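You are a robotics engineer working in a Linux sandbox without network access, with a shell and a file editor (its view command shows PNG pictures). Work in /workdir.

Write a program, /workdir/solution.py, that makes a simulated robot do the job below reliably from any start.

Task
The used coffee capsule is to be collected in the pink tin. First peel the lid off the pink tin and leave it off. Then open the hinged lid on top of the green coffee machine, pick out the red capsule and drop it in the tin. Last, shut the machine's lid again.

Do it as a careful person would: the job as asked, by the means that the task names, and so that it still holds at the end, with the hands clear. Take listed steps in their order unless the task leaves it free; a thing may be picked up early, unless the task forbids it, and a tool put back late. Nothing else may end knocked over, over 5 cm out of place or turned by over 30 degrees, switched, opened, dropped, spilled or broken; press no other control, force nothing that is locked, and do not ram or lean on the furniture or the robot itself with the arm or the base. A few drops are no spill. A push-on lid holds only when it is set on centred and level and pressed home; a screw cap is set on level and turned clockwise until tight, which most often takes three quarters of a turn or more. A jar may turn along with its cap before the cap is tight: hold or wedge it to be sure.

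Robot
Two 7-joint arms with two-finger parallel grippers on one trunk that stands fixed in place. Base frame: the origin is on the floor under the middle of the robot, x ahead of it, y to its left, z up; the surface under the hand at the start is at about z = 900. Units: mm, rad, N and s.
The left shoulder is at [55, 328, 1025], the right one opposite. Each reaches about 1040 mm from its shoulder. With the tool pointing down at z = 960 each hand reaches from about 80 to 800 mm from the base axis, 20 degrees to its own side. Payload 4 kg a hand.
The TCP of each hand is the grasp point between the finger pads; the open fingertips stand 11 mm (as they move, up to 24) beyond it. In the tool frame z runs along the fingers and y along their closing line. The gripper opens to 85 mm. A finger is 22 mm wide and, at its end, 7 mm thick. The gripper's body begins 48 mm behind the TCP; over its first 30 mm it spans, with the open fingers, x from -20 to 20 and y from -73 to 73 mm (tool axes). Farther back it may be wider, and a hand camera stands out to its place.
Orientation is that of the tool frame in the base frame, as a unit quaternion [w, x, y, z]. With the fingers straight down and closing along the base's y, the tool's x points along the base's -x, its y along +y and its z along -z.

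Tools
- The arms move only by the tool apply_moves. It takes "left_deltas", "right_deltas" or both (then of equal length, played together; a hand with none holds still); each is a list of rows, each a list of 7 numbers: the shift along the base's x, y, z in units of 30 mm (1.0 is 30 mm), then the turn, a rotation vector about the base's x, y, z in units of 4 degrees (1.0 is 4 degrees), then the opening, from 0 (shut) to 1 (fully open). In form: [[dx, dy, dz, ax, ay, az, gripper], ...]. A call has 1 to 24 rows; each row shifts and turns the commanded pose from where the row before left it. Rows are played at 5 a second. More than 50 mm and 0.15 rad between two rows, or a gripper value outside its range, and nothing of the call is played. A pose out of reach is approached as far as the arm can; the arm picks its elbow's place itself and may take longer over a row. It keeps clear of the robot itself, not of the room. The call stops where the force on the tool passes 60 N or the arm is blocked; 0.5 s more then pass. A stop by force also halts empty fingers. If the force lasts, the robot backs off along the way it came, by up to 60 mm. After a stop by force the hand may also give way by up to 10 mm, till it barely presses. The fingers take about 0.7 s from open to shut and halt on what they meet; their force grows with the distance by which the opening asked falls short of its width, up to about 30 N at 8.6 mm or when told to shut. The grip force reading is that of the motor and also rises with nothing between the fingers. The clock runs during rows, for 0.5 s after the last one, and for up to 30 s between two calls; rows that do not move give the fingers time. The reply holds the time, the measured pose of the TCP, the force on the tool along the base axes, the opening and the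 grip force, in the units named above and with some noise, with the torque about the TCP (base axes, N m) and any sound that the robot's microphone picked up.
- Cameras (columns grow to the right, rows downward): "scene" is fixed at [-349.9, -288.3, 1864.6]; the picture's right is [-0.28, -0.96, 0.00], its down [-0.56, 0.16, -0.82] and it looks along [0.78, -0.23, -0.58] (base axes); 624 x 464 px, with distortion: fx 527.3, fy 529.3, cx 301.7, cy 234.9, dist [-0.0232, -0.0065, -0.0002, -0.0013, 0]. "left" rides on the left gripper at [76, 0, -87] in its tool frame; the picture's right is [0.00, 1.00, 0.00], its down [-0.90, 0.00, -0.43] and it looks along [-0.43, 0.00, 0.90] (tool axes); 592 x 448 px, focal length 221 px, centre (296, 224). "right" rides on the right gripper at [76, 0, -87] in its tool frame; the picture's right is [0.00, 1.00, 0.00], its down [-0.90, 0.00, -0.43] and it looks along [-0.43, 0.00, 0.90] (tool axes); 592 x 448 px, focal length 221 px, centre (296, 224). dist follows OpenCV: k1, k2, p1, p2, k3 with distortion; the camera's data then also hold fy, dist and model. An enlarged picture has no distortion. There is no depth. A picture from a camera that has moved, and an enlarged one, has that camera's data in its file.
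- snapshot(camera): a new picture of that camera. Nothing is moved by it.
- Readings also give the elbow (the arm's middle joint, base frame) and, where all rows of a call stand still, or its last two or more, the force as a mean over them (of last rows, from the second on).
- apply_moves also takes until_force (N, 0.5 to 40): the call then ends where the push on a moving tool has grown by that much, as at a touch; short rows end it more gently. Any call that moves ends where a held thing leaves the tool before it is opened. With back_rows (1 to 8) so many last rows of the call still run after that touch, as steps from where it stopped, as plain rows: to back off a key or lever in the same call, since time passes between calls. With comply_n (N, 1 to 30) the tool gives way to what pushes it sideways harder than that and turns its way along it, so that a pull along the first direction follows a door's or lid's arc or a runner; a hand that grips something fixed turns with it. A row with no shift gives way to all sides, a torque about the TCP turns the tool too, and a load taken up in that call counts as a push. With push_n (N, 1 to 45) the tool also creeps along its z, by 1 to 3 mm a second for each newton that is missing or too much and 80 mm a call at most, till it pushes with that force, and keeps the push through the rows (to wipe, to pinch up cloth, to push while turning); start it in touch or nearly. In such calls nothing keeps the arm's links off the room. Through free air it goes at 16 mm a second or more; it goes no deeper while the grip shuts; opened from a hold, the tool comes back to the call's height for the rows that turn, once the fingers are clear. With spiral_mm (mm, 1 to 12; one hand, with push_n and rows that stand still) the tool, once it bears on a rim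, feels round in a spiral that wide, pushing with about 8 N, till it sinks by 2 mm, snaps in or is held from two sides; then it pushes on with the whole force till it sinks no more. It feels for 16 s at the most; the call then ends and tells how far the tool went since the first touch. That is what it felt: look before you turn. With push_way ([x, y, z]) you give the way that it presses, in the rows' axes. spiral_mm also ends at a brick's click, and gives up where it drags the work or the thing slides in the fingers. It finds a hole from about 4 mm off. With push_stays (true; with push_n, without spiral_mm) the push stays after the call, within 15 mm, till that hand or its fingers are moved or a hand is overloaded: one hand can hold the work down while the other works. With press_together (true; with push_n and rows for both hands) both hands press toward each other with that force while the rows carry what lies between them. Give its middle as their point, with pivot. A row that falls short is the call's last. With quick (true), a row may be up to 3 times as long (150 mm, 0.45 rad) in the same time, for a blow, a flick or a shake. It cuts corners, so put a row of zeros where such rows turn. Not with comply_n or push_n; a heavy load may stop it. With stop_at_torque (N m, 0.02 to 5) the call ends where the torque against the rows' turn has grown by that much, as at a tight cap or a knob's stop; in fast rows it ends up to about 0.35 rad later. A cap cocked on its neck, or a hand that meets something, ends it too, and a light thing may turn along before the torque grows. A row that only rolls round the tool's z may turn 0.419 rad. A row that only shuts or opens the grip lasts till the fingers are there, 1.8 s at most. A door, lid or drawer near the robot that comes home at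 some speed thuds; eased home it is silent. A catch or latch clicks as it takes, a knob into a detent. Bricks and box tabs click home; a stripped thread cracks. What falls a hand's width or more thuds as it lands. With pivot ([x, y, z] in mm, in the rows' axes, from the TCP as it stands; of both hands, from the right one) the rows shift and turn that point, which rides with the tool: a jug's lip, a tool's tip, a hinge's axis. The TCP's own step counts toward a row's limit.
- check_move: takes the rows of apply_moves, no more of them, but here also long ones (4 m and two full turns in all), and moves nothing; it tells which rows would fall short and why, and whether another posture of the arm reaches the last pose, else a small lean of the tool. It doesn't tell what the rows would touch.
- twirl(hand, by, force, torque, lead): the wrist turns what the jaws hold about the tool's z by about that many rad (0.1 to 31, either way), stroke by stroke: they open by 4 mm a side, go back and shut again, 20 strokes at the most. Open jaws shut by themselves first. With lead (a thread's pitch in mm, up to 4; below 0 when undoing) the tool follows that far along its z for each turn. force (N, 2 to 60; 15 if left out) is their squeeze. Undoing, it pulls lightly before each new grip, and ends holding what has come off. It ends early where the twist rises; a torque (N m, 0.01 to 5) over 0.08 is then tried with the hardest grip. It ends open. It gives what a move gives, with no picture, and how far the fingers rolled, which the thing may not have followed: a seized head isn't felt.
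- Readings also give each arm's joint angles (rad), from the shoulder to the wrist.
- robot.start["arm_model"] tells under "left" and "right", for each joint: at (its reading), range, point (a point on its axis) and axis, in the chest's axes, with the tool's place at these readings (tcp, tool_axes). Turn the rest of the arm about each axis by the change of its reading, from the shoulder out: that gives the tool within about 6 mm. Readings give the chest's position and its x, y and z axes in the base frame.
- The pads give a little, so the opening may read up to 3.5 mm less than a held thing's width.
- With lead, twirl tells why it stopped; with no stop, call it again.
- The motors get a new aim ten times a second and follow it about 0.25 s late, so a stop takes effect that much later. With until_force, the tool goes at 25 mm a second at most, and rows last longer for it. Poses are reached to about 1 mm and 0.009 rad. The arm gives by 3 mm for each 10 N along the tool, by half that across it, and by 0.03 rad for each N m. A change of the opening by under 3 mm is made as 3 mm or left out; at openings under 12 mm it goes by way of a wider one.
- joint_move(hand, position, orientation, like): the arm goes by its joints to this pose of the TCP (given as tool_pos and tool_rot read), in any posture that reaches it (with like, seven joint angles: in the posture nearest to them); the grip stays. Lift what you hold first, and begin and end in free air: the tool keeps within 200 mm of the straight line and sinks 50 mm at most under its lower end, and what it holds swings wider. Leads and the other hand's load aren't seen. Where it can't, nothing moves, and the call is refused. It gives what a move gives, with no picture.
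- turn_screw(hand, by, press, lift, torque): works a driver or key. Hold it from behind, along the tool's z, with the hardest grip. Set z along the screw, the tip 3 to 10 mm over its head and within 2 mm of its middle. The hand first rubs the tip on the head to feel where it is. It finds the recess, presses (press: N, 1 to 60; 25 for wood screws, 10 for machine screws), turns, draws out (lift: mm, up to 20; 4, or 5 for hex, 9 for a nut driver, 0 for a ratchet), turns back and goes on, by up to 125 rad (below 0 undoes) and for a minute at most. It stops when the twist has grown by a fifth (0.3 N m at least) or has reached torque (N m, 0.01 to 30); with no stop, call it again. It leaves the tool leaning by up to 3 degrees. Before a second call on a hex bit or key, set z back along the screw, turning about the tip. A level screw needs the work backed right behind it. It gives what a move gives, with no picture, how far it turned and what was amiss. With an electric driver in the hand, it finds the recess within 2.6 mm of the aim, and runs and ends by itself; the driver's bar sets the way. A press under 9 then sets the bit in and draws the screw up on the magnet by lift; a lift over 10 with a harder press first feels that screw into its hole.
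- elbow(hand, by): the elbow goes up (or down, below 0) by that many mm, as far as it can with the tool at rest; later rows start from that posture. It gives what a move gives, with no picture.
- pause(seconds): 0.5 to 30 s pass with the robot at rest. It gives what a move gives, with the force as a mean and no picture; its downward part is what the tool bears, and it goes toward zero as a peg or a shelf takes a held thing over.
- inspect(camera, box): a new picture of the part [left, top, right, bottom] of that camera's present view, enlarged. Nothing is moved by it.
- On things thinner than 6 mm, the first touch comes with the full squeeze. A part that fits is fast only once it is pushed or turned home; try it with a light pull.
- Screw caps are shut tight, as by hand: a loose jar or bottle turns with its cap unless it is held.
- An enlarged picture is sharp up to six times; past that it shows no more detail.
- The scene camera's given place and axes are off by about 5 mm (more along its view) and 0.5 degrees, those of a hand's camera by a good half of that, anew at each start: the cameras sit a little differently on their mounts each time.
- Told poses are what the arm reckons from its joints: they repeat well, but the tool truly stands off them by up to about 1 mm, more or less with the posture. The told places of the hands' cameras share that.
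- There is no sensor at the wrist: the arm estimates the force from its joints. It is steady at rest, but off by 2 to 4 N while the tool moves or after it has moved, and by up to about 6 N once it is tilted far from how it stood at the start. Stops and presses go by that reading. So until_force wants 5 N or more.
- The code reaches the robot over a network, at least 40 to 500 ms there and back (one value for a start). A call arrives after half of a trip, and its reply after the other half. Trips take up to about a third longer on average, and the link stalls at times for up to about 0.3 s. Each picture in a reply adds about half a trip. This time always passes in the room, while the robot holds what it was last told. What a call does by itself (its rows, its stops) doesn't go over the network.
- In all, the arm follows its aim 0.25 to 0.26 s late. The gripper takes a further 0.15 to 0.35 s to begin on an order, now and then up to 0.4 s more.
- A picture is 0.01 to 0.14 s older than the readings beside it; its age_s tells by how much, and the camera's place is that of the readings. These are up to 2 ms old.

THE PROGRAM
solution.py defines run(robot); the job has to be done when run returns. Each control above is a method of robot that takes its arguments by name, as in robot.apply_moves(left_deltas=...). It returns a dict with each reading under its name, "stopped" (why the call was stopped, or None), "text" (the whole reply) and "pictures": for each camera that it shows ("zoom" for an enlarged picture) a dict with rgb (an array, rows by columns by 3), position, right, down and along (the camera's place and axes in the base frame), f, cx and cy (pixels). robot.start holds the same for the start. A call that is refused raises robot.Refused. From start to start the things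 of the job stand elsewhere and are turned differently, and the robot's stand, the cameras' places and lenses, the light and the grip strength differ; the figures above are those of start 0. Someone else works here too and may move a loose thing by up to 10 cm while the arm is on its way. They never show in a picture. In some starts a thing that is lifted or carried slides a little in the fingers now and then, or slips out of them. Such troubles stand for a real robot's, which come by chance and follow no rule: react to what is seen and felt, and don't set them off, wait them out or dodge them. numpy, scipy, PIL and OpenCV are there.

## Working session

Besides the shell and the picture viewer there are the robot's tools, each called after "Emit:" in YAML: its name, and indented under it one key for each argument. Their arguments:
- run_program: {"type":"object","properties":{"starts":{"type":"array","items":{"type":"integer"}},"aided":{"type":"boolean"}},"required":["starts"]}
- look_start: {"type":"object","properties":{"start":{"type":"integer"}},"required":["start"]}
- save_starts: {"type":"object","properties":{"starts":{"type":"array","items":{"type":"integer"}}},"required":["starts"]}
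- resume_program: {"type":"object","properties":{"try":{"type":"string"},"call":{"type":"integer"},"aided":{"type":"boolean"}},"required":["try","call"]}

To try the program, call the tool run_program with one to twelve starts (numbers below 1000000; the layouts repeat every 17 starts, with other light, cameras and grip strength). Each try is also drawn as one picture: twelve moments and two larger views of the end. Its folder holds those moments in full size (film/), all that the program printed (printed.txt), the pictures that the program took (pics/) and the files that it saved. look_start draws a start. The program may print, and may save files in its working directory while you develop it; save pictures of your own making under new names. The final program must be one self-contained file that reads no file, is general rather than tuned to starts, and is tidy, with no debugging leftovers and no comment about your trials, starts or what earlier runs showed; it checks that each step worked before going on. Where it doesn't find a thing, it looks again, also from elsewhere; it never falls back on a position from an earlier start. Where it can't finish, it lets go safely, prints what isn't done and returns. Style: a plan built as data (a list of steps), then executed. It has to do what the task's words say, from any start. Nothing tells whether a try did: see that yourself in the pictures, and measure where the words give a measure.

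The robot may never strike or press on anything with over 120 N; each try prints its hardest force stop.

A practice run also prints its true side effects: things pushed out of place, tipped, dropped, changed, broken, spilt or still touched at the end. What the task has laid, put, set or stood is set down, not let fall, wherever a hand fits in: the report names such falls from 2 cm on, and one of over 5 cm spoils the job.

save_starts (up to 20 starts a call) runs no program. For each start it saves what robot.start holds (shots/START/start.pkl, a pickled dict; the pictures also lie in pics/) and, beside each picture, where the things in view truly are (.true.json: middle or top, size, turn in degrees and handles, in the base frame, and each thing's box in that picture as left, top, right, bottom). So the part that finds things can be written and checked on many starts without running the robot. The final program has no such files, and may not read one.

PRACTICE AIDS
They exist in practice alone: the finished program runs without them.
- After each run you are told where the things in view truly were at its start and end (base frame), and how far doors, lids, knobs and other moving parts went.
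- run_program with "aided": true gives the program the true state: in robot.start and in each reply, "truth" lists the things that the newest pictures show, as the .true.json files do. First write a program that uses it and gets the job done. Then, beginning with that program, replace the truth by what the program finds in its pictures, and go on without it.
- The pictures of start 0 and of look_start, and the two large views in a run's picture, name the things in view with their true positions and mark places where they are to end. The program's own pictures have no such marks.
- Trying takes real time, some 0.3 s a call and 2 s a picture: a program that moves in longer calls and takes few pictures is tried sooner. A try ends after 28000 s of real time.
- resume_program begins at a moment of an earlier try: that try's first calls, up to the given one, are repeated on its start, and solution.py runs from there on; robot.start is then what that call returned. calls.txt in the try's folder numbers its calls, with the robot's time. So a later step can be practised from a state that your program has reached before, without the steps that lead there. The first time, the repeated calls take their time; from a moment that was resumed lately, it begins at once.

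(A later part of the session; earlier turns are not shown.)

```bash
cd /workdir && cp solution.py aided.py && for f in t6.py t7.py t8.py t9.py t10.py t11.py; do echo "== $f"; cat $f; done; cat runs/016_start10/log.txt | cut -c1-230
```

```text
== t6.py
from dv import *
ims=[]
for n,D,o in allruns('016'):
    if n[4:]!='start12': continue
    for tag in('survey','machine_high','machine_low','opened','capsule','to_shut'):
        d=[d for d in D if d['tag']==tag][0]; v=d['view']; pose,a=mtruth(d); print(pose,np.degrees(pose[2]),a,d['truth']['capsule lid'])
        x0=0 if tag=='survey' else 196; k=2.2
        im=np.uint8(np.sqrt(v.rgb/255)*255)[:400,x0:x0+200,::-1]; im=cv2.resize(im,None,fx=k,fy=k,interpolation=cv2.INTER_CUBIC)
        for s in machine_solids(pose,a):
            h=cv2.convexHull(np.int32(((v.project(s)-[x0,0]+.5)*k-.5)*8)); cv2.polylines(im,[h],True,(255,255,0),1,cv2.LINE_AA,3)
        q=(v.project(placed(swung(KNOB,a),pose))-[x0,0]+.5)*k-.5; cv2.circle(im,np.int32(q),2,(255,0,0),-1)
        q=(v.project(placed(SEAT,pose))-[x0,0]+.5)*k-.5; cv2.circle(im,np.int32(q),2,(255,0,255),-1)
        ims.append(im)
mont([ims[i] for i in(0,1,2,4)],4,'v/a.png')
g=[]
for n,D,o in allruns('01[56]'):
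    if n[4:] not in('start3','start21','start1','start11'): continue
    for tag in('survey','machine_low','to_shut'):
        v=[d for d in D if d['tag']==tag][0]['view']; g.append(cv2.resize(cv2.cvtColor(np.uint8(green(v)*255*(.5+.5*v.seen)),8),None,fx=.495,fy=.495,interpolation=3))
mont(g,6,'v/b.png'); a,b=cv2.imread('v/a.png'),cv2.imread('v/b.png'); w=min(a.shape[1],b.shape[1]); cv2.imwrite('v/a.png',np.vstack([a[:,:w],b[:,:w]]))
== t7.py
from dv import *
I=[];O=[]
for n,D,o in allruns('01[56]'):
    for d in D:
        if d['tag'] not in('survey','machine_high','machine_low','to_shut'): continue
        v=d['view']; pose,a=mtruth(d); S=machine_solids(pose,a); m=v.silhouette(S[:3]+S[4:]); allm=v.silhouette(S)
        kn=v.silhouette([placed(swung(KNOB+box(*[(-14,14)]*3),a),pose)])
        t=np.moveaxis(v.tint,0,2); k=np.ones((5,5),np.uint8)
        I.append(t[(cv2.erode(m,k)*v.seen*(1-kn))>0][::7]); O.append(t[((cv2.dilate(allm,np.ones((61,61),np.uint8))-cv2.dilate(allm,k))*v.seen)>0][::7])
I=np.vstack(I);O=np.vstack(O)
def h(X,a,b,ra,rb):
    H=np.histogram2d(a(X),b(X),300,[ra,rb])[0]; return np.clip(np.log1p(H)/np.log1p(H.max()),0,1)
A=lambda X:X[:,1]-X[:,0]; B=lambda X:X[:,1]-(X[:,0]+X[:,2])/2; C=lambda X:X[:,1]
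ims=[]
for a,b,ra,rb in((B,A,(-.2,.3),(-.3,.7)),(C,A,(-2,1),(-.3,.7)),(C,B,(-2,1),(-.2,.3))):
    im=np.uint8(np.dstack([0*h(I,a,b,ra,rb),h(I,a,b,ra,rb),h(O,a,b,ra,rb)])*255); im=cv2.resize(im,None,fx=1.8,fy=1.8,interpolation=0)
    for i in range(11):
        cv2.putText(im,'%.2f'%(ra[0]+(ra[1]-ra[0])*i/10),(0,i*54+4),0,.4,(255,255,255)); cv2.putText(im,'%.2f'%(rb[0]+(rb[1]-rb[0])*i/10),(i*54-12,535),0,.4,(255,255,255))
    ims.append(im)
mont(ims,3,'v/a.png')
for f in(A,B,C): print(np.percentile(f(I),[2,10,50,90]),np.percentile(f(O),[10,50,90,98]))
== t8.py
from dv import *; import time
rng=np.random.default_rng(0)
def e(p,t,a=0):
    k=(placed(swung(KNOB,0),p)-placed(swung(KNOB,0),t))@turned(UP*t[2]); return [*k[:2],np.degrees(wrap(p[2]-t[2])),np.degrees(p[3]-a)]
out=[];t0=time.time()
for n,D,o in allruns('01[456]'):
    g=lambda tag:[d for d in D if d['tag']==tag]
    d=g('survey')[0]; t,a=mtruth(d); p,f=spot_machine(d['view']); row=[*e(p,t)[:3],f]
    if g('shut'):
        q=p+0
        q=fit_machine([g('machine_high')[0]['view']],q); row+=e(q,t)[:3]
        q=fit_machine([g('machine_high')[0]['view'],g('machine_low')[0]['view']],q); row+=e(q,t)[:3]
        d=g('to_shut')[0]; t,a=mtruth(d); q2=fit_machine([d['view']],q+[0,0,0,rad(88)],True); row+=e(q2,t,a)
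        d=g('shut')[0]; t,a=mtruth(d); q2=fit_machine([d['view']],q+[0,0,0,rad(5)],True); row+=e(q2,t,a)
        out.append(row)
    print(n[4:].ljust(8),np.round(row,1))
print(np.mean(out,0),'\n',np.std(out,0),time.time()-t0)
== t9.py
from dv import *; import vis
L=[]
for n,D,o in allruns('01[56]'):
    for d in D:
        if d['tag'] in('survey','machine_high','machine_low','shut','to_shut','held'):
            v=d['view']; pose,a=mtruth(d); L.append((v,np.float32((2*green(v)-1)*v.seen),pose,a))
def sc(q):
    back,half,front,nose,low,fh,ff,fl,top,pf,ph,kx,kz,kr,kt,nose2=q
    H=[prism(back,front,half,nose,low,1072),prism(back,0,half,2,1072,top),prism(60,pf,ph,18,1045,1072)]; F=prism(0,ff,fh,nose2,fl,top)
    B=np.array([(x*kt,kr*r*np.cos(a),kr*r*np.sin(a)) for x,r in((-.7,.8),(0,1),(.7,.8),(1,.35)) for a in rad(np.arange(0,360,22.5))])+[kx,0,kz]
    t=0
    for v,e,pose,a in L:
        body=v.silhouette([placed(s,pose) for s in H+[swung(F,a)]]); knob=v.silhouette([placed(swung(B,a),pose)])
        t+=cv2.sumElems(e*(body&(1-knob)))[0]
    return t/len(L)
q0=np.array([-88,54,73,25,905,54.5,122,1076,1129,121,34,143.5,1103,12,7.5,54.5]); print(sc(q0))
q=q0.copy(); best=sc(q)
for step in(4,2,1,.5):
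    for _ in range(2):
        for i in range(len(q)):
            for sg in(1,-1):
                while True:
                    r=q.copy(); r[i]+=sg*step; s=sc(r)
                    if s>best+.05: q,best=r,s
                    else: break
print(q,best)
== t10.py
from dv import *
def blobs(view,tone):
    n,lab,st,c=cv2.connectedComponentsWithStats(np.uint8(tone*view.seen>.5)); return st[1:,4],c[1:]
for n,D,o in allruns('01[456]'):
    row=[]
    for d in D:
        v=d.get('view')
        if d['tag']=='capsule':
            t,a=mtruth(d); C=placed(SEAT,t); m=v.silhouette([C+box(*[(-24,24)]*3)]); w=red(v)*m
            uv=np.array([(w*np.arange(592)).sum(),(w*np.arange(448)[:,None]).sum()])/w.sum()
            P=v.on_level(uv,1087); row+=[*((P-C)@turned(UP*t[2]))[:2],w.sum()*((C-v.eye)@v.axes[2]/v.focal)**2]
        if d['tag']=='held':
            t,a=mtruth(d); C=placed(SEAT,t); m=v.silhouette([C+box(*[(-16,16)]*3)]); row+=[(red(v)*m).sum()*((C-v.eye)@v.axes[2]/v.focal)**2]
            C=v.pose[0]+v.pose[1]@[-14,0,12]; m=v.silhouette([C+box(*[(-20,20)]*3)]); w=red(v)*m;row+=[w.sum()*((C-v.eye)@v.axes[2]/v.focal)**2]
            row+=list((np.array(d['truth'][' coffee capsule']['centre'])-v.pose[0])@v.pose[1])
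        if d['tag'] in('after_peel','dropped') and n>'016':
            t=tintruth(d); C=at_height(t,917); m=v.silhouette([C+box((-34,34),(-34,34),(-14,14))@turned(UP*t[2]).T]); row+=[(red(v)*m).sum()*((C-v.eye)@v.axes[2]/v.focal)**2]
    print(n[4:].ljust(8),np.round(row,1))
== t11.py
from dv import *; from lib import Arm
import re
for n,D in runs('016'):
    s=int(n.split('start')[1]); A=Arm(load(s),'right'); pose,_=mtruth(D[0]); best=(1e9,); Q=[]; LQ=[]
    for line in open(f'runs/{n}/log.txt'):
        m=re.match(r'\s+([rl]) ([\d.]+) \[([^\]]*)\].* q \[([^\]]*)\] el \[([^\]]*)\]',line)
        if not m: continue
        q=np.array(m[4].split(),float); el=np.array(m[5].split(),float)
        if m[1]=='l':
            if 'w 73' in line: LQ=[q,el]
            continue
        if float(m[2])<3: continue
        Q.append(q); P=A.fk(q)[2]; w=P[5]
        for t in np.linspace(0,1,11):
            x,y,z=((el*(1-t)+w*t)-at_height(pose,0))@turned(UP*pose[2]); dd=((x-1)*704-(y+108)*358)/790
            c=np.hypot(max(dd,0),max(1417-z,0))
            if c<best[0]: best=(round(c),m[2],round(t,1),el)
        if 'click' in line: qq=q,el
    print(n[4:].ljust(8),best,'shut',*qq,'left',*LQ)
  l 0.0 [ 373.9  335.5 1129.7] F [0. 0. 0.] T [0.0, 0.0, 0.0] w 85.0 q [-1.2  0.5 -1.8  1.6  0.5  1.7  2.6] el [ 116.1  511.9 1401. ]  
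  r 0.0 [ 373.8 -335.4 1129. ] F [0. 0. 0.] T [0.0, 0.0, 0.0] w 85.0 q [ 1.8 -0.5  1.2  1.6  0.5  1.7  2.6] el [ 117.9 -514.1 1398.8]  
survey
  r 0.9 [ 354.4 -334.8 1129.2] F [-0.4  1.2  0.2] T [-0.04, -0.17, 0.08] w 85.0 q [ 1.7 -0.5  1.1  1.7  0.4  1.7  2.5] el [ 102.1 -519.9 1397.9]  
  r 9.1 [ 369.2 -633.  1210.1] F [ 0.   0.6 -2.3] T [-0.27, -0.18, -0.04] w 85.0 q [-0.8 -0.4 -0.   2.1  0.   0.4 -0. ] el [ -47.1 -233.1 1420. ]  
  look survey [('tea tin', [396.0, -420.0, 956.0], 0), ('lid', [368.0, -748.0, 1532.0], 0), ('capsule lid', [777.0, -532.0, 1113.0], -0.0)]
  r 12.3 [ -41.  -619.3 1190.7] F [-1.3  1.7 -0.8] T [-0.13, -0.34, 0.26] w 85.0 q [-1.3 -0.3  0.4  1.7  0.2  1.4 -0.2] el [  24.  -211.9 1427.1]  
  look sweep [('tea tin', [396.0, -420.0, 956.0], 0), ('lid', [368.0, -748.0, 1532.0], 0), ('capsule lid', [777.0, -532.0, 1113.0], -0.0)]
  r 14.9 [  91.5 -637.  1190.6] F [-0.3  0.8 -0.3] T [-0.04, -0.1, 0.09] w 85.0 q [-1.1 -0.3  0.2  1.7  0.1  1.4 -0.1] el [   7.2 -230.2 1430.1]  
  look sweep [('tea tin', [396.0, -420.0, 956.0], 0), ('lid', [396.0, -420.0, 1007.0], 0), ('capsule lid', [777.0, -532.0, 1113.0], -0.0)]
  r 16.7 [ 219.7 -596.6 1190.5] F [-2.2  0.6 -1. ] T [-0.1, -0.31, 0.31] w 85.0 q [-1.  -0.3  0.   1.7  0.   1.4 -0. ] el [  -4. -245. 1432.]  
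  look sweep [('tea tin', [396.0, -420.0, 956.0], 0), ('lid', [368.0, -748.0, 1532.0], 0), ('capsule lid', [777.0, -532.0, 1113.0], -0.0)]
  r 18.7 [ 318.  -505.5 1190.2] F [-0.3  1.4 -1. ] T [-0.24, -0.28, 0.16] w 85.0 q [-0.8 -0.2 -0.2  1.7 -0.1  1.4  0.1] el [ -14.  -256.9 1433.1]  
  look sweep [('tea tin', [396.0, -420.0, 956.0], 0), ('lid', [368.0, -748.0, 1532.0], 0), ('capsule lid', [777.0, -532.0, 1113.0], -0.0)]
  r 21.3 [ 369.9 -382.4 1190.1] F [-0.3 -0.4 -0.6] T [-0.19, -0.34, 0.19] w 85.0 q [-0.6 -0.3 -0.3  1.7 -0.1  1.4  0.2] el [ -29.9 -270.1 1431. ]  
  look sweep [('tea tin', [396.0, -420.0, 956.0], 0), ('lid', [396.0, -420.0, 1007.0], 0), ('capsule lid', [777.0, -532.0, 1113.0], -0.0)]
  r 23.2 [ 363.5 -247.9 1190.4] F [-1.9  0.6  0.3] T [-0.11, -0.21, 0.12] w 85.0 q [-0.5 -0.3 -0.5  1.6 -0.2  1.4  0.3] el [ -47.9 -280.  1428.1]  
  look sweep [('tea tin', [396.0, -420.0, 956.0], 0), ('lid', [396.0, -420.0, 1007.0], 0), ('capsule lid', [777.0, -532.0, 1113.0], -0.0)]
peel
station 22.5 [ 396. -420.    0.] [249. 234.]
  r 30.0 [ 411.8 -389.2 1075.3] F [ 0.1 -0.3 -0.5] T [0.04, 0.04, 0.13] w 85.0 q [-2.2 -0.6 -1.7  1.5 -0.2  1.5 -1.6] el [ 193.2 -142.  1377.2]  
  r 30.9 [ 414.2 -394.7 1070. ] F [-1.1  0.4 -0.2] T [-0.14, -0.1, 0.26] w 85.0 q [-2.3 -0.6 -1.7  1.5 -0.2  1.6 -1.6] el [ 211.  -140.  1369.1]  
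  look tin_mid [('tea tin', [396.0, -420.0, 956.0], 0), ('lid', [396.0, -420.0, 1007.0], 0), ('capsule lid', [777.0, -532.0, 1113.0], -0.0)]
  r 32.9 [ 396.  -419.2 1036.5] F [ 0.5 -0.5  0.6] T [0.19, 0.16, 0.1] w 85.0 q [-2.4 -0.4 -1.7  1.7 -0.4  1.4 -1.4] el [ 168.  -213.2 1414. ]  
  look tin_close [('tea tin', [396.0, -420.0, 956.0], 0), ('lid', [396.0, -420.0, 1007.0], 0), ('capsule lid', [777.0, -532.0, 1113.0], -0.0)]
  r 35.1 [ 396.4 -419.4 1013.9] F [ 0.1 -1.7 -1.4] T [0.3, -0.12, 0.24] w 85.0 q [-2.4 -0.4 -1.7  1.8 -0.4  1.3 -1.4] el [ 178.9 -207.9 1409.9]  
  r 37.0 [ 396.4 -419.4 1014.1] F [-0.1 -1.7 -1.5] T [0.31, -0.12, 0.23] w 81.5 q [-2.4 -0.4 -1.7  1.8 -0.4  1.3 -1.4] el [ 178.9 -207.9 1409.9]  
  r 38.4 [ 396.  -419.1 1019.6] F [ 0.1 -1.4 -4.5] T [0.39, -0.02, 0.0] w 81.5 q [-2.4 -0.4 -1.7  1.8 -0.4  1.3 -1.4] el [ 176.1 -209.1 1411.1]  
  r 40.1 [ 396.4 -419.4 1019.8] F [-1.4  0.  -2.9] T [-0.08, -0.2, -0.06] w 81.5 q [-2.4 -0.4 -1.8  1.8 -0.4  1.3 -1.2] el [ 166.8 -223.  1417.9]  
  r 41.2 [ 396.8 -419.7 1014.2] F [-1.3  0.8  0.4] T [-0.19, -0.11, 0.07] w 81.5 q [-2.5 -0.4 -1.8  1.8 -0.4  1.3 -1.2] el [ 171.  -222.  1416.1]  
  l 53.9 [ 437.8 -310.5 1015.9] F [ 0.  -5.6  0.7] T [0.37, -0.08, -0.28] w 85.0 q [ 1.   1.   0.8  1.2  1.3 -1.5 -1.2] el [ 256.8   33.  1247.9]  
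  l 55.2 [ 421.6 -354.   966.7] F [-1.2 -5.6  2.1] T [0.6, 0.05, 0.1] w 85.0 q [ 1.   1.1  0.7  1.1  1.2 -1.5 -1.2] el [ 253.9    7.  1213.2]  
  look left [('tea tin', [396.0, -420.0, 957.0], 0), ('lid', [396.0, -420.0, 1007.0], 0), ('capsule lid', [777.0, -532.0, 1113.0], -0.0)]
  l 58.7 [ 401.2 -405.4  945.1] F [ 0.5 -3.7  1.7] T [0.54, 0.03, -0.3] w 85.0 q [ 1.1  1.2  0.7  1.   1.2 -1.4 -1.2] el [ 245.   -10.9 1188.1]  
  l 60.8 [ 401.7 -405.7  945. ] F [ 0.9 -5.9  3.1] T [0.83, -0.06, -0.4] w 73.5 q [ 1.1  1.2  0.7  1.   1.2 -1.4 -1.2] el [ 246.1  -11.  1187.9]  
peel [ 0.1 -0.1  3.5]
  r 62.7 [ 397.5 -420.4 1016.7] F [ 0.1 -0.5 -5.9] T [-0.4, -1.35, 0.06] w 81.5 q [-2.5 -0.4 -1.8  1.7 -0.4  1.4 -1.2] el [ 196.  -219.9 1408.2]  
  r 64.8 [ 396.1 -418.9 1043.1] F [-0.8 -0.9 -0.3] T [-0.04, -0.01, -0.02] w 81.5 q [-2.4 -0.3 -1.8  1.7 -0.3  1.4 -1.2] el [ 157.1 -228.8 1422.1]  pop
  look peeled [('tea tin', [396.0, -420.0, 957.0], 0), ('lid', [396.0, -420.0, 1035.0], 1), ('capsule lid', [777.0, -532.0, 1113.0], -0.0)]
spot [ 516. -540.    0.]
  r 67.8 [ 516.  -539.6 1043.3] F [-0.2  0.5 -0.4] T [-0.1, -0.07, 0.03] w 81.5 q [-3.1 -0.7 -2.   1.2 -0.6  1.6 -1. ] el [ 321.9 -293.  1352. ]  
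  r 69.7 [ 516.6 -539.1  924.7] F [-0.6 -0.4 -0.7] T [0.05, -0.01, 0.08] w 81.5 q [-3.  -0.8 -2.1  1.5 -0.7  1.3 -0.9] el [ 354.9 -284.9 1322. ]  
  r 71.0 [ 516.8 -539.2  922.6] F [-1.4 -0.5 -0.5] T [0.12, -0.32, 0.08] w 81.5 q [-3.  -0.8 -2.1  1.5 -0.7  1.3 -0.9] el [ 355.9 -285.2 1321. ] stopped in row 3 (right hand): the force on the tool changed by as much as was asked;
  r 72.3 [ 516.9 -539.3  922.6] F [-1.2 -0.5 -0.2] T [0.08, -0.25, 0.02] w 81.5 q [-3.  -0.8 -2.1  1.5 -0.7  1.3 -0.9] el [ 355.9 -285.2 1321. ] stopped in row 3 (right hand): the force on the tool changed by as much as was asked;
  r 73.4 [ 516.9 -539.3  922.6] F [-1.  -0.6 -0.8] T [0.06, -0.18, 0.03] w 85.0 q [-3.  -0.8 -2.1  1.5 -0.7  1.3 -0.9] el [ 355.9 -285.2 1321. ]  
  r 75.1 [ 516.1 -539.2  962.5] F [-1.2  1.4 -0.8] T [-0.24, -0.28, -0.07] w 85.0 q [-3.  -0.7 -2.   1.4 -0.7  1.4 -0.9] el [ 344.  -283.9 1332.1]  
  r 77.2 [ 517.1 -539.4 1048.8] F [ 0.3  0.  -1.6] T [0.15, 0.11, 0.21] w 85.0 q [-3.1 -0.7 -2.   1.2 -0.6  1.6 -1. ] el [ 322.2 -293.9 1352. ]  
  look lid_down [('tea tin', [396.0, -420.0, 957.0], 0), ('lid', [516.0, -540.0, 909.0], 0), ('capsule lid', [777.0, -532.0, 1113.0], -0.0)]
  r 80.2 [ 396.2 -420.2 1036.2] F [-1.6  0.1 -1.7] T [0.1, -0.3, 0.14] w 85.0 q [-2.4 -0.4 -1.8  1.7 -0.4  1.3 -1.2] el [ 165. -221. 1418.]  
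  look open_held [('tea tin', [396.0, -420.0, 957.0], 0), ('lid', [516.0, -540.0, 909.0], 0), ('capsule lid', [777.0, -532.0, 1113.0], -0.0)]
  r 82.8 [ 396.3 -419.7 1005.6] F [-0.1 -0.1 -1.9] T [0.0, -0.07, 0.18] w 85.0 q [-2.5 -0.4 -1.8  1.8 -0.4  1.3 -1.2] el [ 179.9 -215.1 1412. ]  
  r 84.8 [ 396.4 -419.7 1005.8] F [-0.2  0.3 -1.3] T [-0.11, -0.01, 0.11] w 73.5 q [-2.5 -0.4 -1.8  1.8 -0.4  1.3 -1.2] el [ 178.9 -215.1 1412. ]  
  l 86.1 [ 401.7 -405.6  945. ] F [-0.4 -4.7  2.2] T [0.55, -0.12, -0.03] w 85.0 q [ 1.1  1.2  0.7  1.   1.2 -1.4 -1.2] el [ 246.2   -9.9 1188.1]  
  l 88.2 [ 424.6 -344.2  970.4] F [-1.1 -5.6  3.7] T [0.86, -0.17, 0.02] w 85.0 q [ 1.   1.1  0.7  1.2  1.3 -1.5 -1.2] el [ 257.8   14.9 1221.1]  
  l 89.5 [ 437.7 -309.1 1016. ] F [ 0.3 -5.4  3. ] T [0.77, -0.13, -0.19] w 85.0 q [ 1.   1.   0.8  1.2  1.3 -1.5 -1.2] el [ 259.    35.1 1250. ]  
  l 99.3 [ 380.   274.5 1179.6] F [-0.4  1.1  1.1] T [-0.09, -0.04, -0.07] w 85.0 q [ 0.  -0.2 -0.1  1.7 -0.   1.3  0.1] el [ -35.   337.9 1434.8]  
  r 100.7 [ 396.7 -419.5 1012.7] F [ 0.5  0.  -3.3] T [0.1, -0.03, -0.05] w 73.5 q [-2.4 -0.4 -1.8  1.8 -0.4  1.3 -1.2] el [ 173.9 -218.  1415.1]  
  r 102.4 [ 396.5 -419.6 1012.8] F [-0.2 -0.3 -5.2] T [0.16, 0.06, 0.23] w 73.5 q [-2.4 -0.4 -1.7  1.8 -0.4  1.3 -1.4] el [ 185.  -202.1 1406.1]  
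  r 104.0 [ 396.4 -419.3 1005.7] F [-1.7 -0.1 -3.1] T [0.22, -0.22, 0.29] w 73.5 q [-2.4 -0.4 -1.7  1.8 -0.4  1.3 -1.4] el [ 187. -203. 1406.] stopped in row 3 (right hand): the force on the tool changed by as much as was asked; t
  r 105.1 [ 396.6 -419.5 1005.7] F [-1.3 -0.5 -2.3] T [0.24, -0.19, 0.23] w 73.5 q [-2.4 -0.4 -1.7  1.8 -0.4  1.3 -1.4] el [ 187.  -203.2 1404.8] stopped in row 1 (right hand): the force on the tool changed by as much as was asked
  r 106.4 [ 396.2 -420.  1005.8] F [-1.3 -0.2 -0.1] T [0.17, -0.16, 0.21] w 85.0 q [-2.4 -0.4 -1.7  1.8 -0.4  1.3 -1.4] el [ 187.  -203.2 1404.8]  
  r 107.9 [ 395.7 -420.4 1035.6] F [ 1.  -0.3 -1.3] T [0.08, 0.21, -0.04] w 85.0 q [-2.4 -0.4 -1.7  1.7 -0.4  1.4 -1.4] el [ 175.2 -205.  1410. ]  
  r 108.8 [ 396.3 -420.2 1050.6] F [-0.7  0.4 -0.9] T [0.18, -0.02, 0.02] w 85.0 q [-2.4 -0.4 -1.7  1.7 -0.4  1.4 -1.4] el [ 171.1 -206.  1412. ]  
  r 113.5 [ 348.2 -408.2 1073.9] F [-0.2  0.1 -3.6] T [0.1, -0.23, 0.18] w 85.0 q [-1.  -0.3 -0.5  2.  -0.3  1.1  0.4] el [ -17.2 -214.9 1421.8]  
  look after_peel [('tea tin', [396.0, -420.0, 956.0], 0), ('lid', [516.0, -540.0, 909.0], 0), ('capsule lid', [777.0, -532.0, 1113.0], -0.0)]
open
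  r 117.3 [ 621.1 -368.6 1179.4] F [-0.3  0.5 -2.6] T [-0.15, -0.22, 0.15] w 85.0 q [-2.  -0.7 -1.5  1.5 -0.2  0.8 -0.6] el [ 156.1  -66.  1339.2]  
  look machine_high [('tea tin', [396.0, -420.0, 956.0], 0), ('lid', [516.0, -540.0, 909.0], 0), ('capsule lid', [777.0, -532.0, 1113.0], -0.0)]
  r 119.3 [ 680.6 -432.7 1112.7] F [-0.9  2.2 -2.4] T [-0.39, -0.19, 0.2] w 85.0 q [-2.1 -1.1 -1.6  1.8 -0.4  0.1 -0.8] el [ 244.2    2.2 1208.1]  
  look machine_low [('tea tin', [396.0, -420.0, 956.0], 0), ('lid', [516.0, -540.0, 909.0], 0), ('capsule lid', [777.0, -532.0, 1113.0], -0.0)]
  r 121.8 [ 705.  -457.1 1106.7] F [ 0.3  4.1 -4.3] T [-0.62, -0.5, -0.2] w 47.2 q [-2.2 -1.1 -1.6  1.8 -0.4  0.  -0.8] el [ 274.   -16.9 1208. ]  
  r 123.3 [ 716.9 -469.6 1103.5] F [ 1.1  1.9 -3. ] T [-0.39, -0.23, -0.21] w 47.2 q [-2.3 -1.1 -1.7  1.7 -0.4  0.  -0.8] el [ 289.1  -28.  1208.1]  
  r 124.8 [ 717.4 -468.7 1103.6] F [ 3.2  3.2 -2. ] T [-0.33, -0.16, -0.04] w 23.4 q [-2.3 -1.1 -1.7  1.7 -0.4  0.  -0.8] el [ 288.  -28. 1209.]  
  r 127.2 [ 722.5 -474.5 1182.3] F [ 1.   4.8 -6.6] T [-0.67, -0.48, -0.13] w 23.4 q [-2.3 -1.  -1.6  1.6 -0.3  0.2 -0.7] el [ 273.1  -50.9 1257. ]  
  r 129.5 [ 753.3 -508.1 1241.9] F [ 0.4  4.8 -6.7] T [-0.32, -0.36, 0.16] w 23.4 q [-2.4 -0.9 -1.6  1.4 -0.3  0.3 -0.6] el [ 292.9  -97.2 1286. ]  
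  r 131.8 [ 800.7 -558.4 1269.6] F [ 1.5  6.  -8.5] T [-0.47, -0.33, -0.3] w 23.4 q [-2.6 -0.9 -1.8  1.2 -0.3  0.4 -0.6] el [ 336.  -156.  1291.2]  
  r 133.9 [ 800.8 -558.8 1269.8] F [-0.7  3.7 -3.2] T [-0.49, -0.43, -0.23] w 46.9 q [-2.6 -0.9 -1.8  1.2 -0.3  0.4 -0.6] el [ 336.1 -157.1 1291. ]  
  r 135.8 [ 753.  -508.8 1286. ] F [ 0.7  2.7 -2.2] T [-0.35, -0.44, -0.05] w 46.9 q [-2.4 -0.8 -1.6  1.3 -0.3  0.4 -0.6] el [ 287.1 -109.  1302. ]  
  look opened [('tea tin', [396.0, -420.0, 956.0], 0), ('lid', [516.0, -540.0, 909.0], 0), (' coffee capsule', [787.0, -543.0, 1085.0], 0), ('capsule lid', [813.0, -571.0, 1194.0], 94.4)]
capsule
  r 137.8 [ 703.  -455.1 1198.6] F [-0.9  2.7 -3.2] T [-0.38, -0.44, 0.09] w 46.9 q [-2.2 -1.  -1.5  1.6 -0.3  0.2 -0.7] el [ 250.1  -34.9 1257.9]  
  r 139.3 [ 716.9 -470.7 1110.4] F [ 1.   1.6 -5.3] T [-0.49, -0.67, -0.14] w 46.9 q [-2.2 -1.2 -1.6  1.8 -0.4 -0.  -0.8] el [ 294.   -16.8 1179.7]  
  look capsule [('tea tin', [396.0, -420.0, 956.0], 0), ('lid', [516.0, -540.0, 909.0], 0), (' coffee capsule', [787.0, -543.0, 1085.0], 0), ('capsule lid', [813.0, -571.0, 1194.0], 94.4)]
  r 143.9 [ 775.9 -534.2 1102.8] F [-0.6  1.5 -2.8] T [-0.42, -0.34, 0.14] w 46.9 q [-2.5 -1.2 -1.7  1.6 -0.4 -0.  -0.8] el [ 359.2  -77.  1179. ]  
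  r 145.8 [ 775.2 -534.2 1099.4] F [-0.1  1.  -1.7] T [-0.36, -0.4, 0.18] w 46.9 q [-2.5 -1.2 -1.7  1.6 -0.4 -0.1 -0.8] el [ 360.1  -75.  1173.9] stopped in row 6 (right hand): the force on the tool changed by as much as was asked
  r 147.3 [ 775.1 -534.1 1099.5] F [ 0.2  0.7 -0.9] T [-0.33, -0.32, 0.14] w 46.9 q [-2.5 -1.2 -1.7  1.6 -0.4 -0.1 -0.8] el [ 360.  -75. 1175.] stopped in row 4 (right hand): the force on the tool changed by as much as was asked; 
ring 1099.5
  r 148.2 [ 775.1 -534.  1099.7] F [ 0.   0.7 -1.1] T [-0.29, -0.48, 0.15] w 46.9 q [-2.5 -1.2 -1.7  1.6 -0.4 -0.1 -0.8] el [ 359.1  -77.1 1180.1]  
  r 149.7 [ 775.7 -534.4 1099.8] F [-0.6  0.8 -1.7] T [-0.4, -0.46, 0.2] w 25.9 q [-2.5 -1.2 -1.7  1.6 -0.4 -0.  -0.8] el [ 358.7  -78.  1180. ]  
  r 151.5 [ 775.8 -534.5 1117.2] F [-0.1  1.2 -3.1] T [-0.47, -0.53, -0.15] w 25.9 q [-2.5 -1.1 -1.7  1.6 -0.4 -0.  -0.8] el [ 354.9  -81.  1193. ]  
  r 154.0 [ 686.9 -438.5 1118. ] F [-1.   1.7 -1.9] T [-0.3, -0.42, 0.11] w 25.9 q [-2.1 -1.2 -1.6  1.8 -0.4  0.  -0.8] el [ 256.1    8.1 1181.1]  
  look held [('tea tin', [396.0, -420.0, 956.0], 0), ('lid', [516.0, -540.0, 909.0], 0), (' coffee capsule', [697.0, -449.0, 1104.0], 0), ('capsule lid', [813.0, -571.0, 1194.0], 94.3)]
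  r 159.3 [ 339.6 -404.9 1080.2] F [-0.7  2.5 -1.3] T [-0.35, -0.13, 0.1] w 25.9 q [-0.8 -0.3 -0.4  2.  -0.2  1.1  0.3] el [ -35.3 -233.  1423. ]  
  look open_mid [('tea tin', [396.0, -420.0, 956.0], 0), ('lid', [516.0, -540.0, 909.0], 0), (' coffee capsule', [334.0, -404.0, 1061.0], 65), ('capsule lid', [813.0, -571.0, 1194.0], 94.3)]
  r 161.3 [ 401.4 -422.2 1049.9] F [-1.3 -0.1 -0.4] T [-0.05, -0.1, 0.08] w 25.9 q [-0.8  0.2 -0.6  1.7  0.1  1.3 -0.1] el [ 103.7 -380.9 1440.1]  
  look open_close [('tea tin', [396.0, -420.0, 956.0], 0), ('lid', [516.0, -540.0, 909.0], 0), (' coffee capsule', [389.0, -419.0, 1035.0], 85), ('capsule lid', [813.0, -571.0, 1194.0], 94.3)]
  r 164.1 [ 401.3 -422.  1012.4] F [-0.1  0.   0.3] T [-0.16, 0.07, 0.11] w 25.9 q [-0.7  0.2 -0.6  1.8  0.1  1.2 -0.1] el [ 115.  -389.1 1437.8]  
  r 165.6 [ 401.4 -422.1 1012.7] F [-0.1 -0.3  0.6] T [-0.13, 0.08, 0.14] w 38.5 q [-0.7  0.2 -0.6  1.8  0.1  1.2 -0.1] el [ 115.  -389.1 1437.8]  
  r 167.1 [ 400.8 -422.4 1053.1] F [-0.5 -1.8 -0.6] T [0.35, -0.11, -0.02] w 38.5 q [-0.7  0.2 -0.6  1.7  0.1  1.3 -0.1] el [ 103.  -377.9 1441.1]  
  r 169.4 [ 355.9 -409.2 1075.1] F [-1.2  0.3 -0.9] T [0.08, -0.19, 0.16] w 84.7 q [-0.9 -0.3 -0.5  2.  -0.2  1.   0.3] el [ -18.  -241.2 1429. ]  
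  look dropped [('tea tin', [397.0, -420.0, 956.0], 0), ('lid', [516.0, -540.0, 909.0], 0), (' coffee capsule', [400.0, -420.0, 917.0], 104), ('capsule lid', [813.0, -571.0, 1194.0], 94.3)]
shut
  r 172.8 [ 663.7 -411.5 1230.4] F [-0.2  1.1 -2.8] T [-0.48, -0.35, 0.06] w 85.0 q [-2.  -0.9 -1.4  1.6 -0.1  0.3 -0.8] el [ 192.   -20.1 1276. ]  
  look to_shut [('tea tin', [397.0, -420.0, 956.0], 0), ('lid', [516.0, -540.0, 909.0], 0), (' coffee capsule', [400.0, -420.0, 917.0], 104), ('capsule lid', [813.0, -571.0, 1194.0], 94.3)]
  r 175.1 [ 759.2 -514.9 1286. ] F [ 0.5  3.4 -2.4] T [-0.3, -0.26, -0.31] w 47.2 q [-2.4 -0.8 -1.7  1.3 -0.1  0.4 -0.7] el [ 288.2 -124.  1313. ]  
  r 178.4 [ 801.  -559.7 1273.8] F [ 1.1  2.9 -3. ] T [-0.36, -0.29, -0.18] w 47.2 q [-2.6 -0.8 -1.8  1.1 -0.2  0.4 -0.7] el [ 332.1 -166.  1300.8]  
  r 179.9 [ 801.8 -559.2 1273.9] F [ 2.8  4.2 -3. ] T [-0.47, -0.33, -0.01] w 23.4 q [-2.6 -0.8 -1.8  1.1 -0.2  0.4 -0.7] el [ 332.1 -166.  1300.8]  
  r 182.1 [ 756.8 -511.2 1248.8] F [2.1 3.8 0.1] T [-0.29, -0.5, -0.05] w 23.4 q [-2.4 -0.9 -1.7  1.4 -0.1  0.3 -0.7] el [ 292.1 -107.9 1297.1]  
  r 184.2 [ 725.7 -477.9 1194.5] F [-1.7  6.3  0.5] T [-0.43, -0.69, 0.17] w 23.4 q [-2.3 -0.9 -1.6  1.6 -0.2  0.2 -0.8] el [ 271.9  -60.  1269. ]  
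  r 186.3 [ 716.6 -468.  1124.1] F [ 3.   5.  -3.8] T [-0.51, -0.6, 0.07] w 23.4 q [-2.2 -1.1 -1.6  1.7 -0.2  0.1 -0.8] el [ 281.2  -34.  1226.1]  
  r 189.3 [ 717.7 -469.6 1107.8] F [ 2.9  3.4 -3.6] T [-0.51, -0.5, -0.31] w 23.4 q [-2.3 -1.1 -1.7  1.7 -0.3  0.  -0.8] el [ 288.   -31.  1213.8] stopped in row 10 (right hand): the force on the tool changed by as much as was ask
  r 190.9 [ 716.8 -469.7 1107.5] F [ 1.1  1.9 -4.1] T [-0.44, -0.42, -0.16] w 46.9 q [-2.3 -1.1 -1.7  1.7 -0.3  0.1 -0.8] el [ 287.   -31.9 1217. ]  
  r 192.8 [ 662.4 -412.5 1120.9] F [ 0.3  2.3 -2.2] T [-0.18, -0.34, -0.1] w 46.9 q [-2.  -1.1 -1.5  1.8 -0.3  0.1 -0.9] el [ 217.1   11.9 1213. ]  
  look shut [('tea tin', [397.0, -420.0, 956.0], 0), ('lid', [516.0, -540.0, 909.0], 0), (' coffee capsule', [400.0, -420.0, 917.0], 104), ('capsule lid', [776.0, -532.0, 1113.0], -0.0)]
```

```bash
cd /workdir && ls runs | tail -30; ls runs/016_start10 runs/016_start10/film; cat runs/016_start10/printed.txt; cat mont.py
```

```text
002_start1
003_start16
004_start16
005_start16
006_start16
007_start16
008_start16
009_start16
010_start16
011_start16
012_start16
014_start16
015_start0
015_start1
015_start2
015_start3
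015_start4
015_start5
016_start10
016_start11
016_start12
016_start13
016_start14
016_start15
016_start21
016_start6
016_start7
016_start8
016_start9
runs/016_start10:
calls.txt
data.pkl
film
film.png
log.txt
pics
printed.txt
solution.py

runs/016_start10/film:
00_0s.png
01_15s.png
02_35s.png
03_54s.png
04_68s.png
05_80s.png
06_105s.png
07_120s.png
08_134s.png
09_154s.png
10_182s.png
11_193s.png
station 22.5 [ 396. -420.    0.] [249. 234.]
spot [ 516. -540.    0.]
import cv2, numpy as np, sys
def mont(ims, cols, out, labels=None):
    h=max(i.shape[0] for i in ims); w=max(i.shape[1] for i in ims)
    rows=(len(ims)+cols-1)//cols
    M=np.zeros((rows*h,cols*w,3),np.uint8)
    for k,i in enumerate(ims):
        i=i.copy()
        if labels: cv2.putText(i,str(labels[k]),(5,18),0,0.6,(0,255,255),2)
        M[k//cols*h:k//cols*h+i.shape[0],k%cols*w:k%cols*w+i.shape[1]]=i
    cv2.imwrite(out,M)
if __name__=='__main__':
    out=sys.argv[1]; cols=int(sys.argv[2]); fs=sys.argv[3:]
    mont([cv2.imread(f) for f in fs],cols,out,[f[-28:] for f in fs])
```

View /workdir/runs/016_start10/film.png

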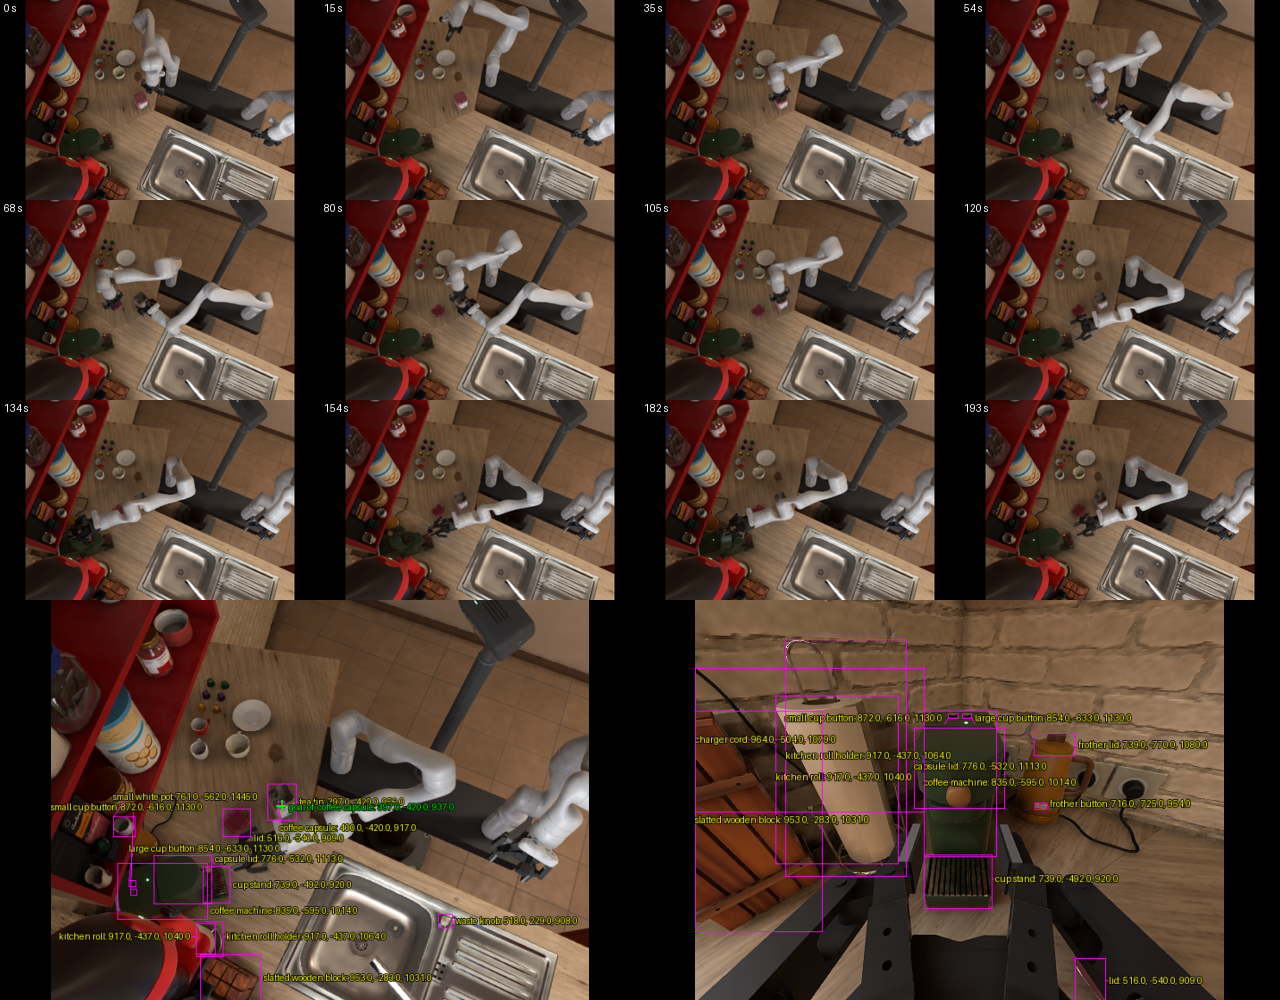

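```bash
cd /workdir && for f in t3.py t4.py t5.py; do echo "== $f"; cat $f; done; sed -i 's/^from dv import \*; from lib import Arm/from dv import *; from lib import Arm; from geo import load/' t11.py; python t11.py
```

```text
== t3.py
from dv import *
R=list(allruns()); ims=[];lb=[]
for tag in ('tin_close','peeled'):
  for n,D,o in R:
    if n[4:] not in('start5','start13','start12','start3'): continue
    d=[d for d in D if d['tag']==tag][0]; v=d['view']; z=1013 if tag=='tin_close' else v.pose[0][2]-1
    shape=(39,14,z,14)
    p,s,f=find_square(v,shape,pink,v.pose[0],60)
    g=np.arange(-55,55,.25); G=box(-g,-g,[0]).reshape(len(g),len(g),3)@turned(UP*bearing(v.pose[1][:,0])).T+at_height(v.pose[0],z)
    im=np.uint8(np.sqrt(v.sample(v.rgb,G)/255)*255)[:,:,::-1].copy()
    P=rounded_square(39,14)[0]@turned(UP*p[2]).T+at_height(p,0)-at_height(v.pose[0],0); P=P@turned(UP*bearing(v.pose[1][:,0]))
    for q in P: cv2.circle(im,(int((55-q[1])*4),int((55-q[0])*4)),1,(0,255,0),-1)
    cv2.line(im,(220,0),(220,440),(255,255,0),1)
    ims.append(im); lb.append(n[4:])
    if tag=='tin_close': ims.append(cv2.cvtColor(np.uint8(v.sample(pink(v),G)*255),cv2.COLOR_GRAY2BGR)); lb.append('')
mont(ims,4,'v/a.png',lb)
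== t4.py
from dv import *; import time
ims=[];lb=[]; S=np.array([55,-328,0.])
for n,D,o in allruns('016'):
    V=[d['view'] for d in D if d['tag']=='sweep']; t=tintruth([d for d in D if d['tag']=='sweep'][-1])
    t0=time.time(); h,g=lid_heat(V,S,1013); pk=peaks(h,g,.05,90); print(n,[(int(np.linalg.norm(p[:2]-t[:2])),round(float(s),2)) for p,s in pk],round(time.time()-t0,2),end=' ')
    G=level_grid(S,750,3,900); t0=time.time(); F=flatness(V,G); print(round(time.time()-t0,2))
    ims.append(cv2.applyColorMap(np.uint8(np.clip(F,0,1)*255)[::-1,::-1][:330,130:],cv2.COLORMAP_JET)); lb.append(n[4:])
    if n[4:] in('start10','start21','start7','start12'):
        rgb=np.nanmedian([np.where(v.sample(v.seen,G)[...,None]>.99,v.sample(v.rgb,G),np.nan) for v in V],0)
        ims.append(np.uint8(np.sqrt(np.nan_to_num(rgb)/255)*255)[::-1,::-1,::-1][:330,130:].copy()); lb.append('')
mont(ims,5,'v/a.png',lb)
== t5.py
from dv import *; import warnings; warnings.simplefilter('ignore')
S=np.array([55,-328,0.]); ims=[]
for n,D,o in allruns('016'):
    V=[d['view'] for d in D if d['tag']=='sweep']; T=[d for d in D if d['tag']=='sweep'][-1]['truth']
    G=level_grid(S,750,3,900)
    tint=np.nanmedian([np.where(v.sample(v.seen,G)[...,None]>.99,v.sample(np.moveaxis(v.tint,0,2),G),np.nan) for v in V],0)
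    r,g,b=np.moveaxis(tint,2,0); F=flatness(V,G)
    def st(m): return np.array([np.nanpercentile(x[m],[5,50,95]) for x in(r-g,b-g,g)]).ravel()
    disc=lambda k,rr:np.linalg.norm(G[...,:2]-T[k]['centre'][:2],axis=2)<rr
    near=np.linalg.norm(G[...,:2]-S[:2],axis=2)<620
    print(n[4:].ljust(8),'wood',st((F>.85)&near&~disc('saucer',80)),'saucer',st(disc('saucer',60))[[1,3,4,7]],'cup',st(disc('teacup',30))[[1,4,7]])
    ims.append(np.uint8(np.clip(np.nan_to_num(128+(b-r)*300),0,255))[::-1,::-1][:330,130:][...,None].repeat(3,2))
mont(ims,4,'v/a.png')
start10  (87, '77.2', np.float64(1.0), array([ 322.2, -293.9, 1352. ])) shut [-2.3 -1.1 -1.7  1.7 -0.3  0.  -0.8] [ 288.   -31.  1213.8] left [ 1.1  1.2  0.7  1.   1.2 -1.4 -1.2] [ 246.1  -11.  1187.9]
start11  (97, '52.3', np.float64(1.0), array([ 234.2, -527.9, 1352.9])) shut [-0.2  0.7 -0.7  1.7  2.   1.4 -2.2] [ 313.1 -399.1 1354.1] left [ 0.8  1.  -0.5  1.3  0.7 -0.3 -0.2] [ 311.1   81.2 1253.8]
start12  (93, '65.8', np.float64(1.0), array([ 256.9, -515.9, 1347. ])) shut [-2.3 -1.  -1.7  1.7  0.7  0.1 -1.8] [ 283.1  -38.2 1230.1] left [ 0.5  1.3 -1.   1.2 -0.   0.1  1.1] [ 408.9  138.  1158.9]
start13  (185, '154.9', np.float64(1.0), array([  41.9, -232.9, 1434.1])) shut [-2.2 -1.1 -1.6  1.7 -0.9  0.1 -0.2] [ 289.2  -24.1 1202. ] left [ 0.8  1.3 -1.1  1.1 -0.   0.3  1.2] [ 340.9   39.1 1139.9]
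start14  (166, '76.9', np.float64(1.0), array([ 260.1, -434.1, 1380. ])) shut [-2.3 -1.1 -1.7  1.7  0.2  0.  -1.3] [ 284.9  -32.1 1218.9] left [ 1.2  0.9  0.1  1.4 -0.2 -0.4  0.1] [ 174.9    8.9 1272.2]
start15  (188, '137.6', np.float64(1.0), array([ 134. , -368. , 1437.1])) shut [-0.2  0.6 -0.6  1.7  2.   1.3 -2.2] [ 306.  -380.9 1363. ] left [ 1.5  1.   0.4  1.4 -0.5 -0.3  0. ] [  99.   -13.  1265.1]
start21  (118, '167.5', np.float64(1.0), array([ 112. , -446.1, 1426. ])) shut [-1.3  0.3 -0.4  2.3  2.3  1.  -2.6] [  92.1 -451.2 1427.1] left [ 1.1  1.3 -0.8  0.8  0.7  0.1  0.1] [ 253.9  -20.9 1153.1]
start6   (97, '166.0', np.float64(1.0), array([ 152. , -382.2, 1432.1])) shut [-0.1  0.6 -0.4  1.8  2.   1.2 -2.3] [ 299.  -359.  1369.8] left [ 1.3  1.1  0.2  1.1 -0.2 -0.2  0. ] [ 164.9  -25.  1226. ]
start7   (107, '56.6', np.float64(1.0), array([ 257. , -528.1, 1339. ])) shut [-2.3 -1.1 -1.7  1.7  0.4  0.1 -1.5] [ 283.9  -35.  1225. ] left [ 0.5  1.2 -1.   1.3  0.   0.   1.1] [ 413.   154.2 1171.1]
start8   (114, '49.8', np.float64(1.0), array([ 298.9, -499.8, 1327. ])) shut [-2.3 -1.1 -1.7  1.7  0.3  0.  -1.4] [ 287.1  -30.1 1214.1] left [ 0.4  1.3 -1.1  1.  -0.1  0.5  1.3] [ 434.1  164.8 1125.9]
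start9   (134, '68.8', np.float64(1.0), array([ 203.9, -450. , 1402.1])) shut [-0.2  0.7 -0.6  1.7  2.   1.3 -2.2] [ 309.1 -386.1 1359. ] left [ 1.3  1.   0.   1.3 -0.1 -0.3  0.1] [ 172.9   -3.  1256.2]
```

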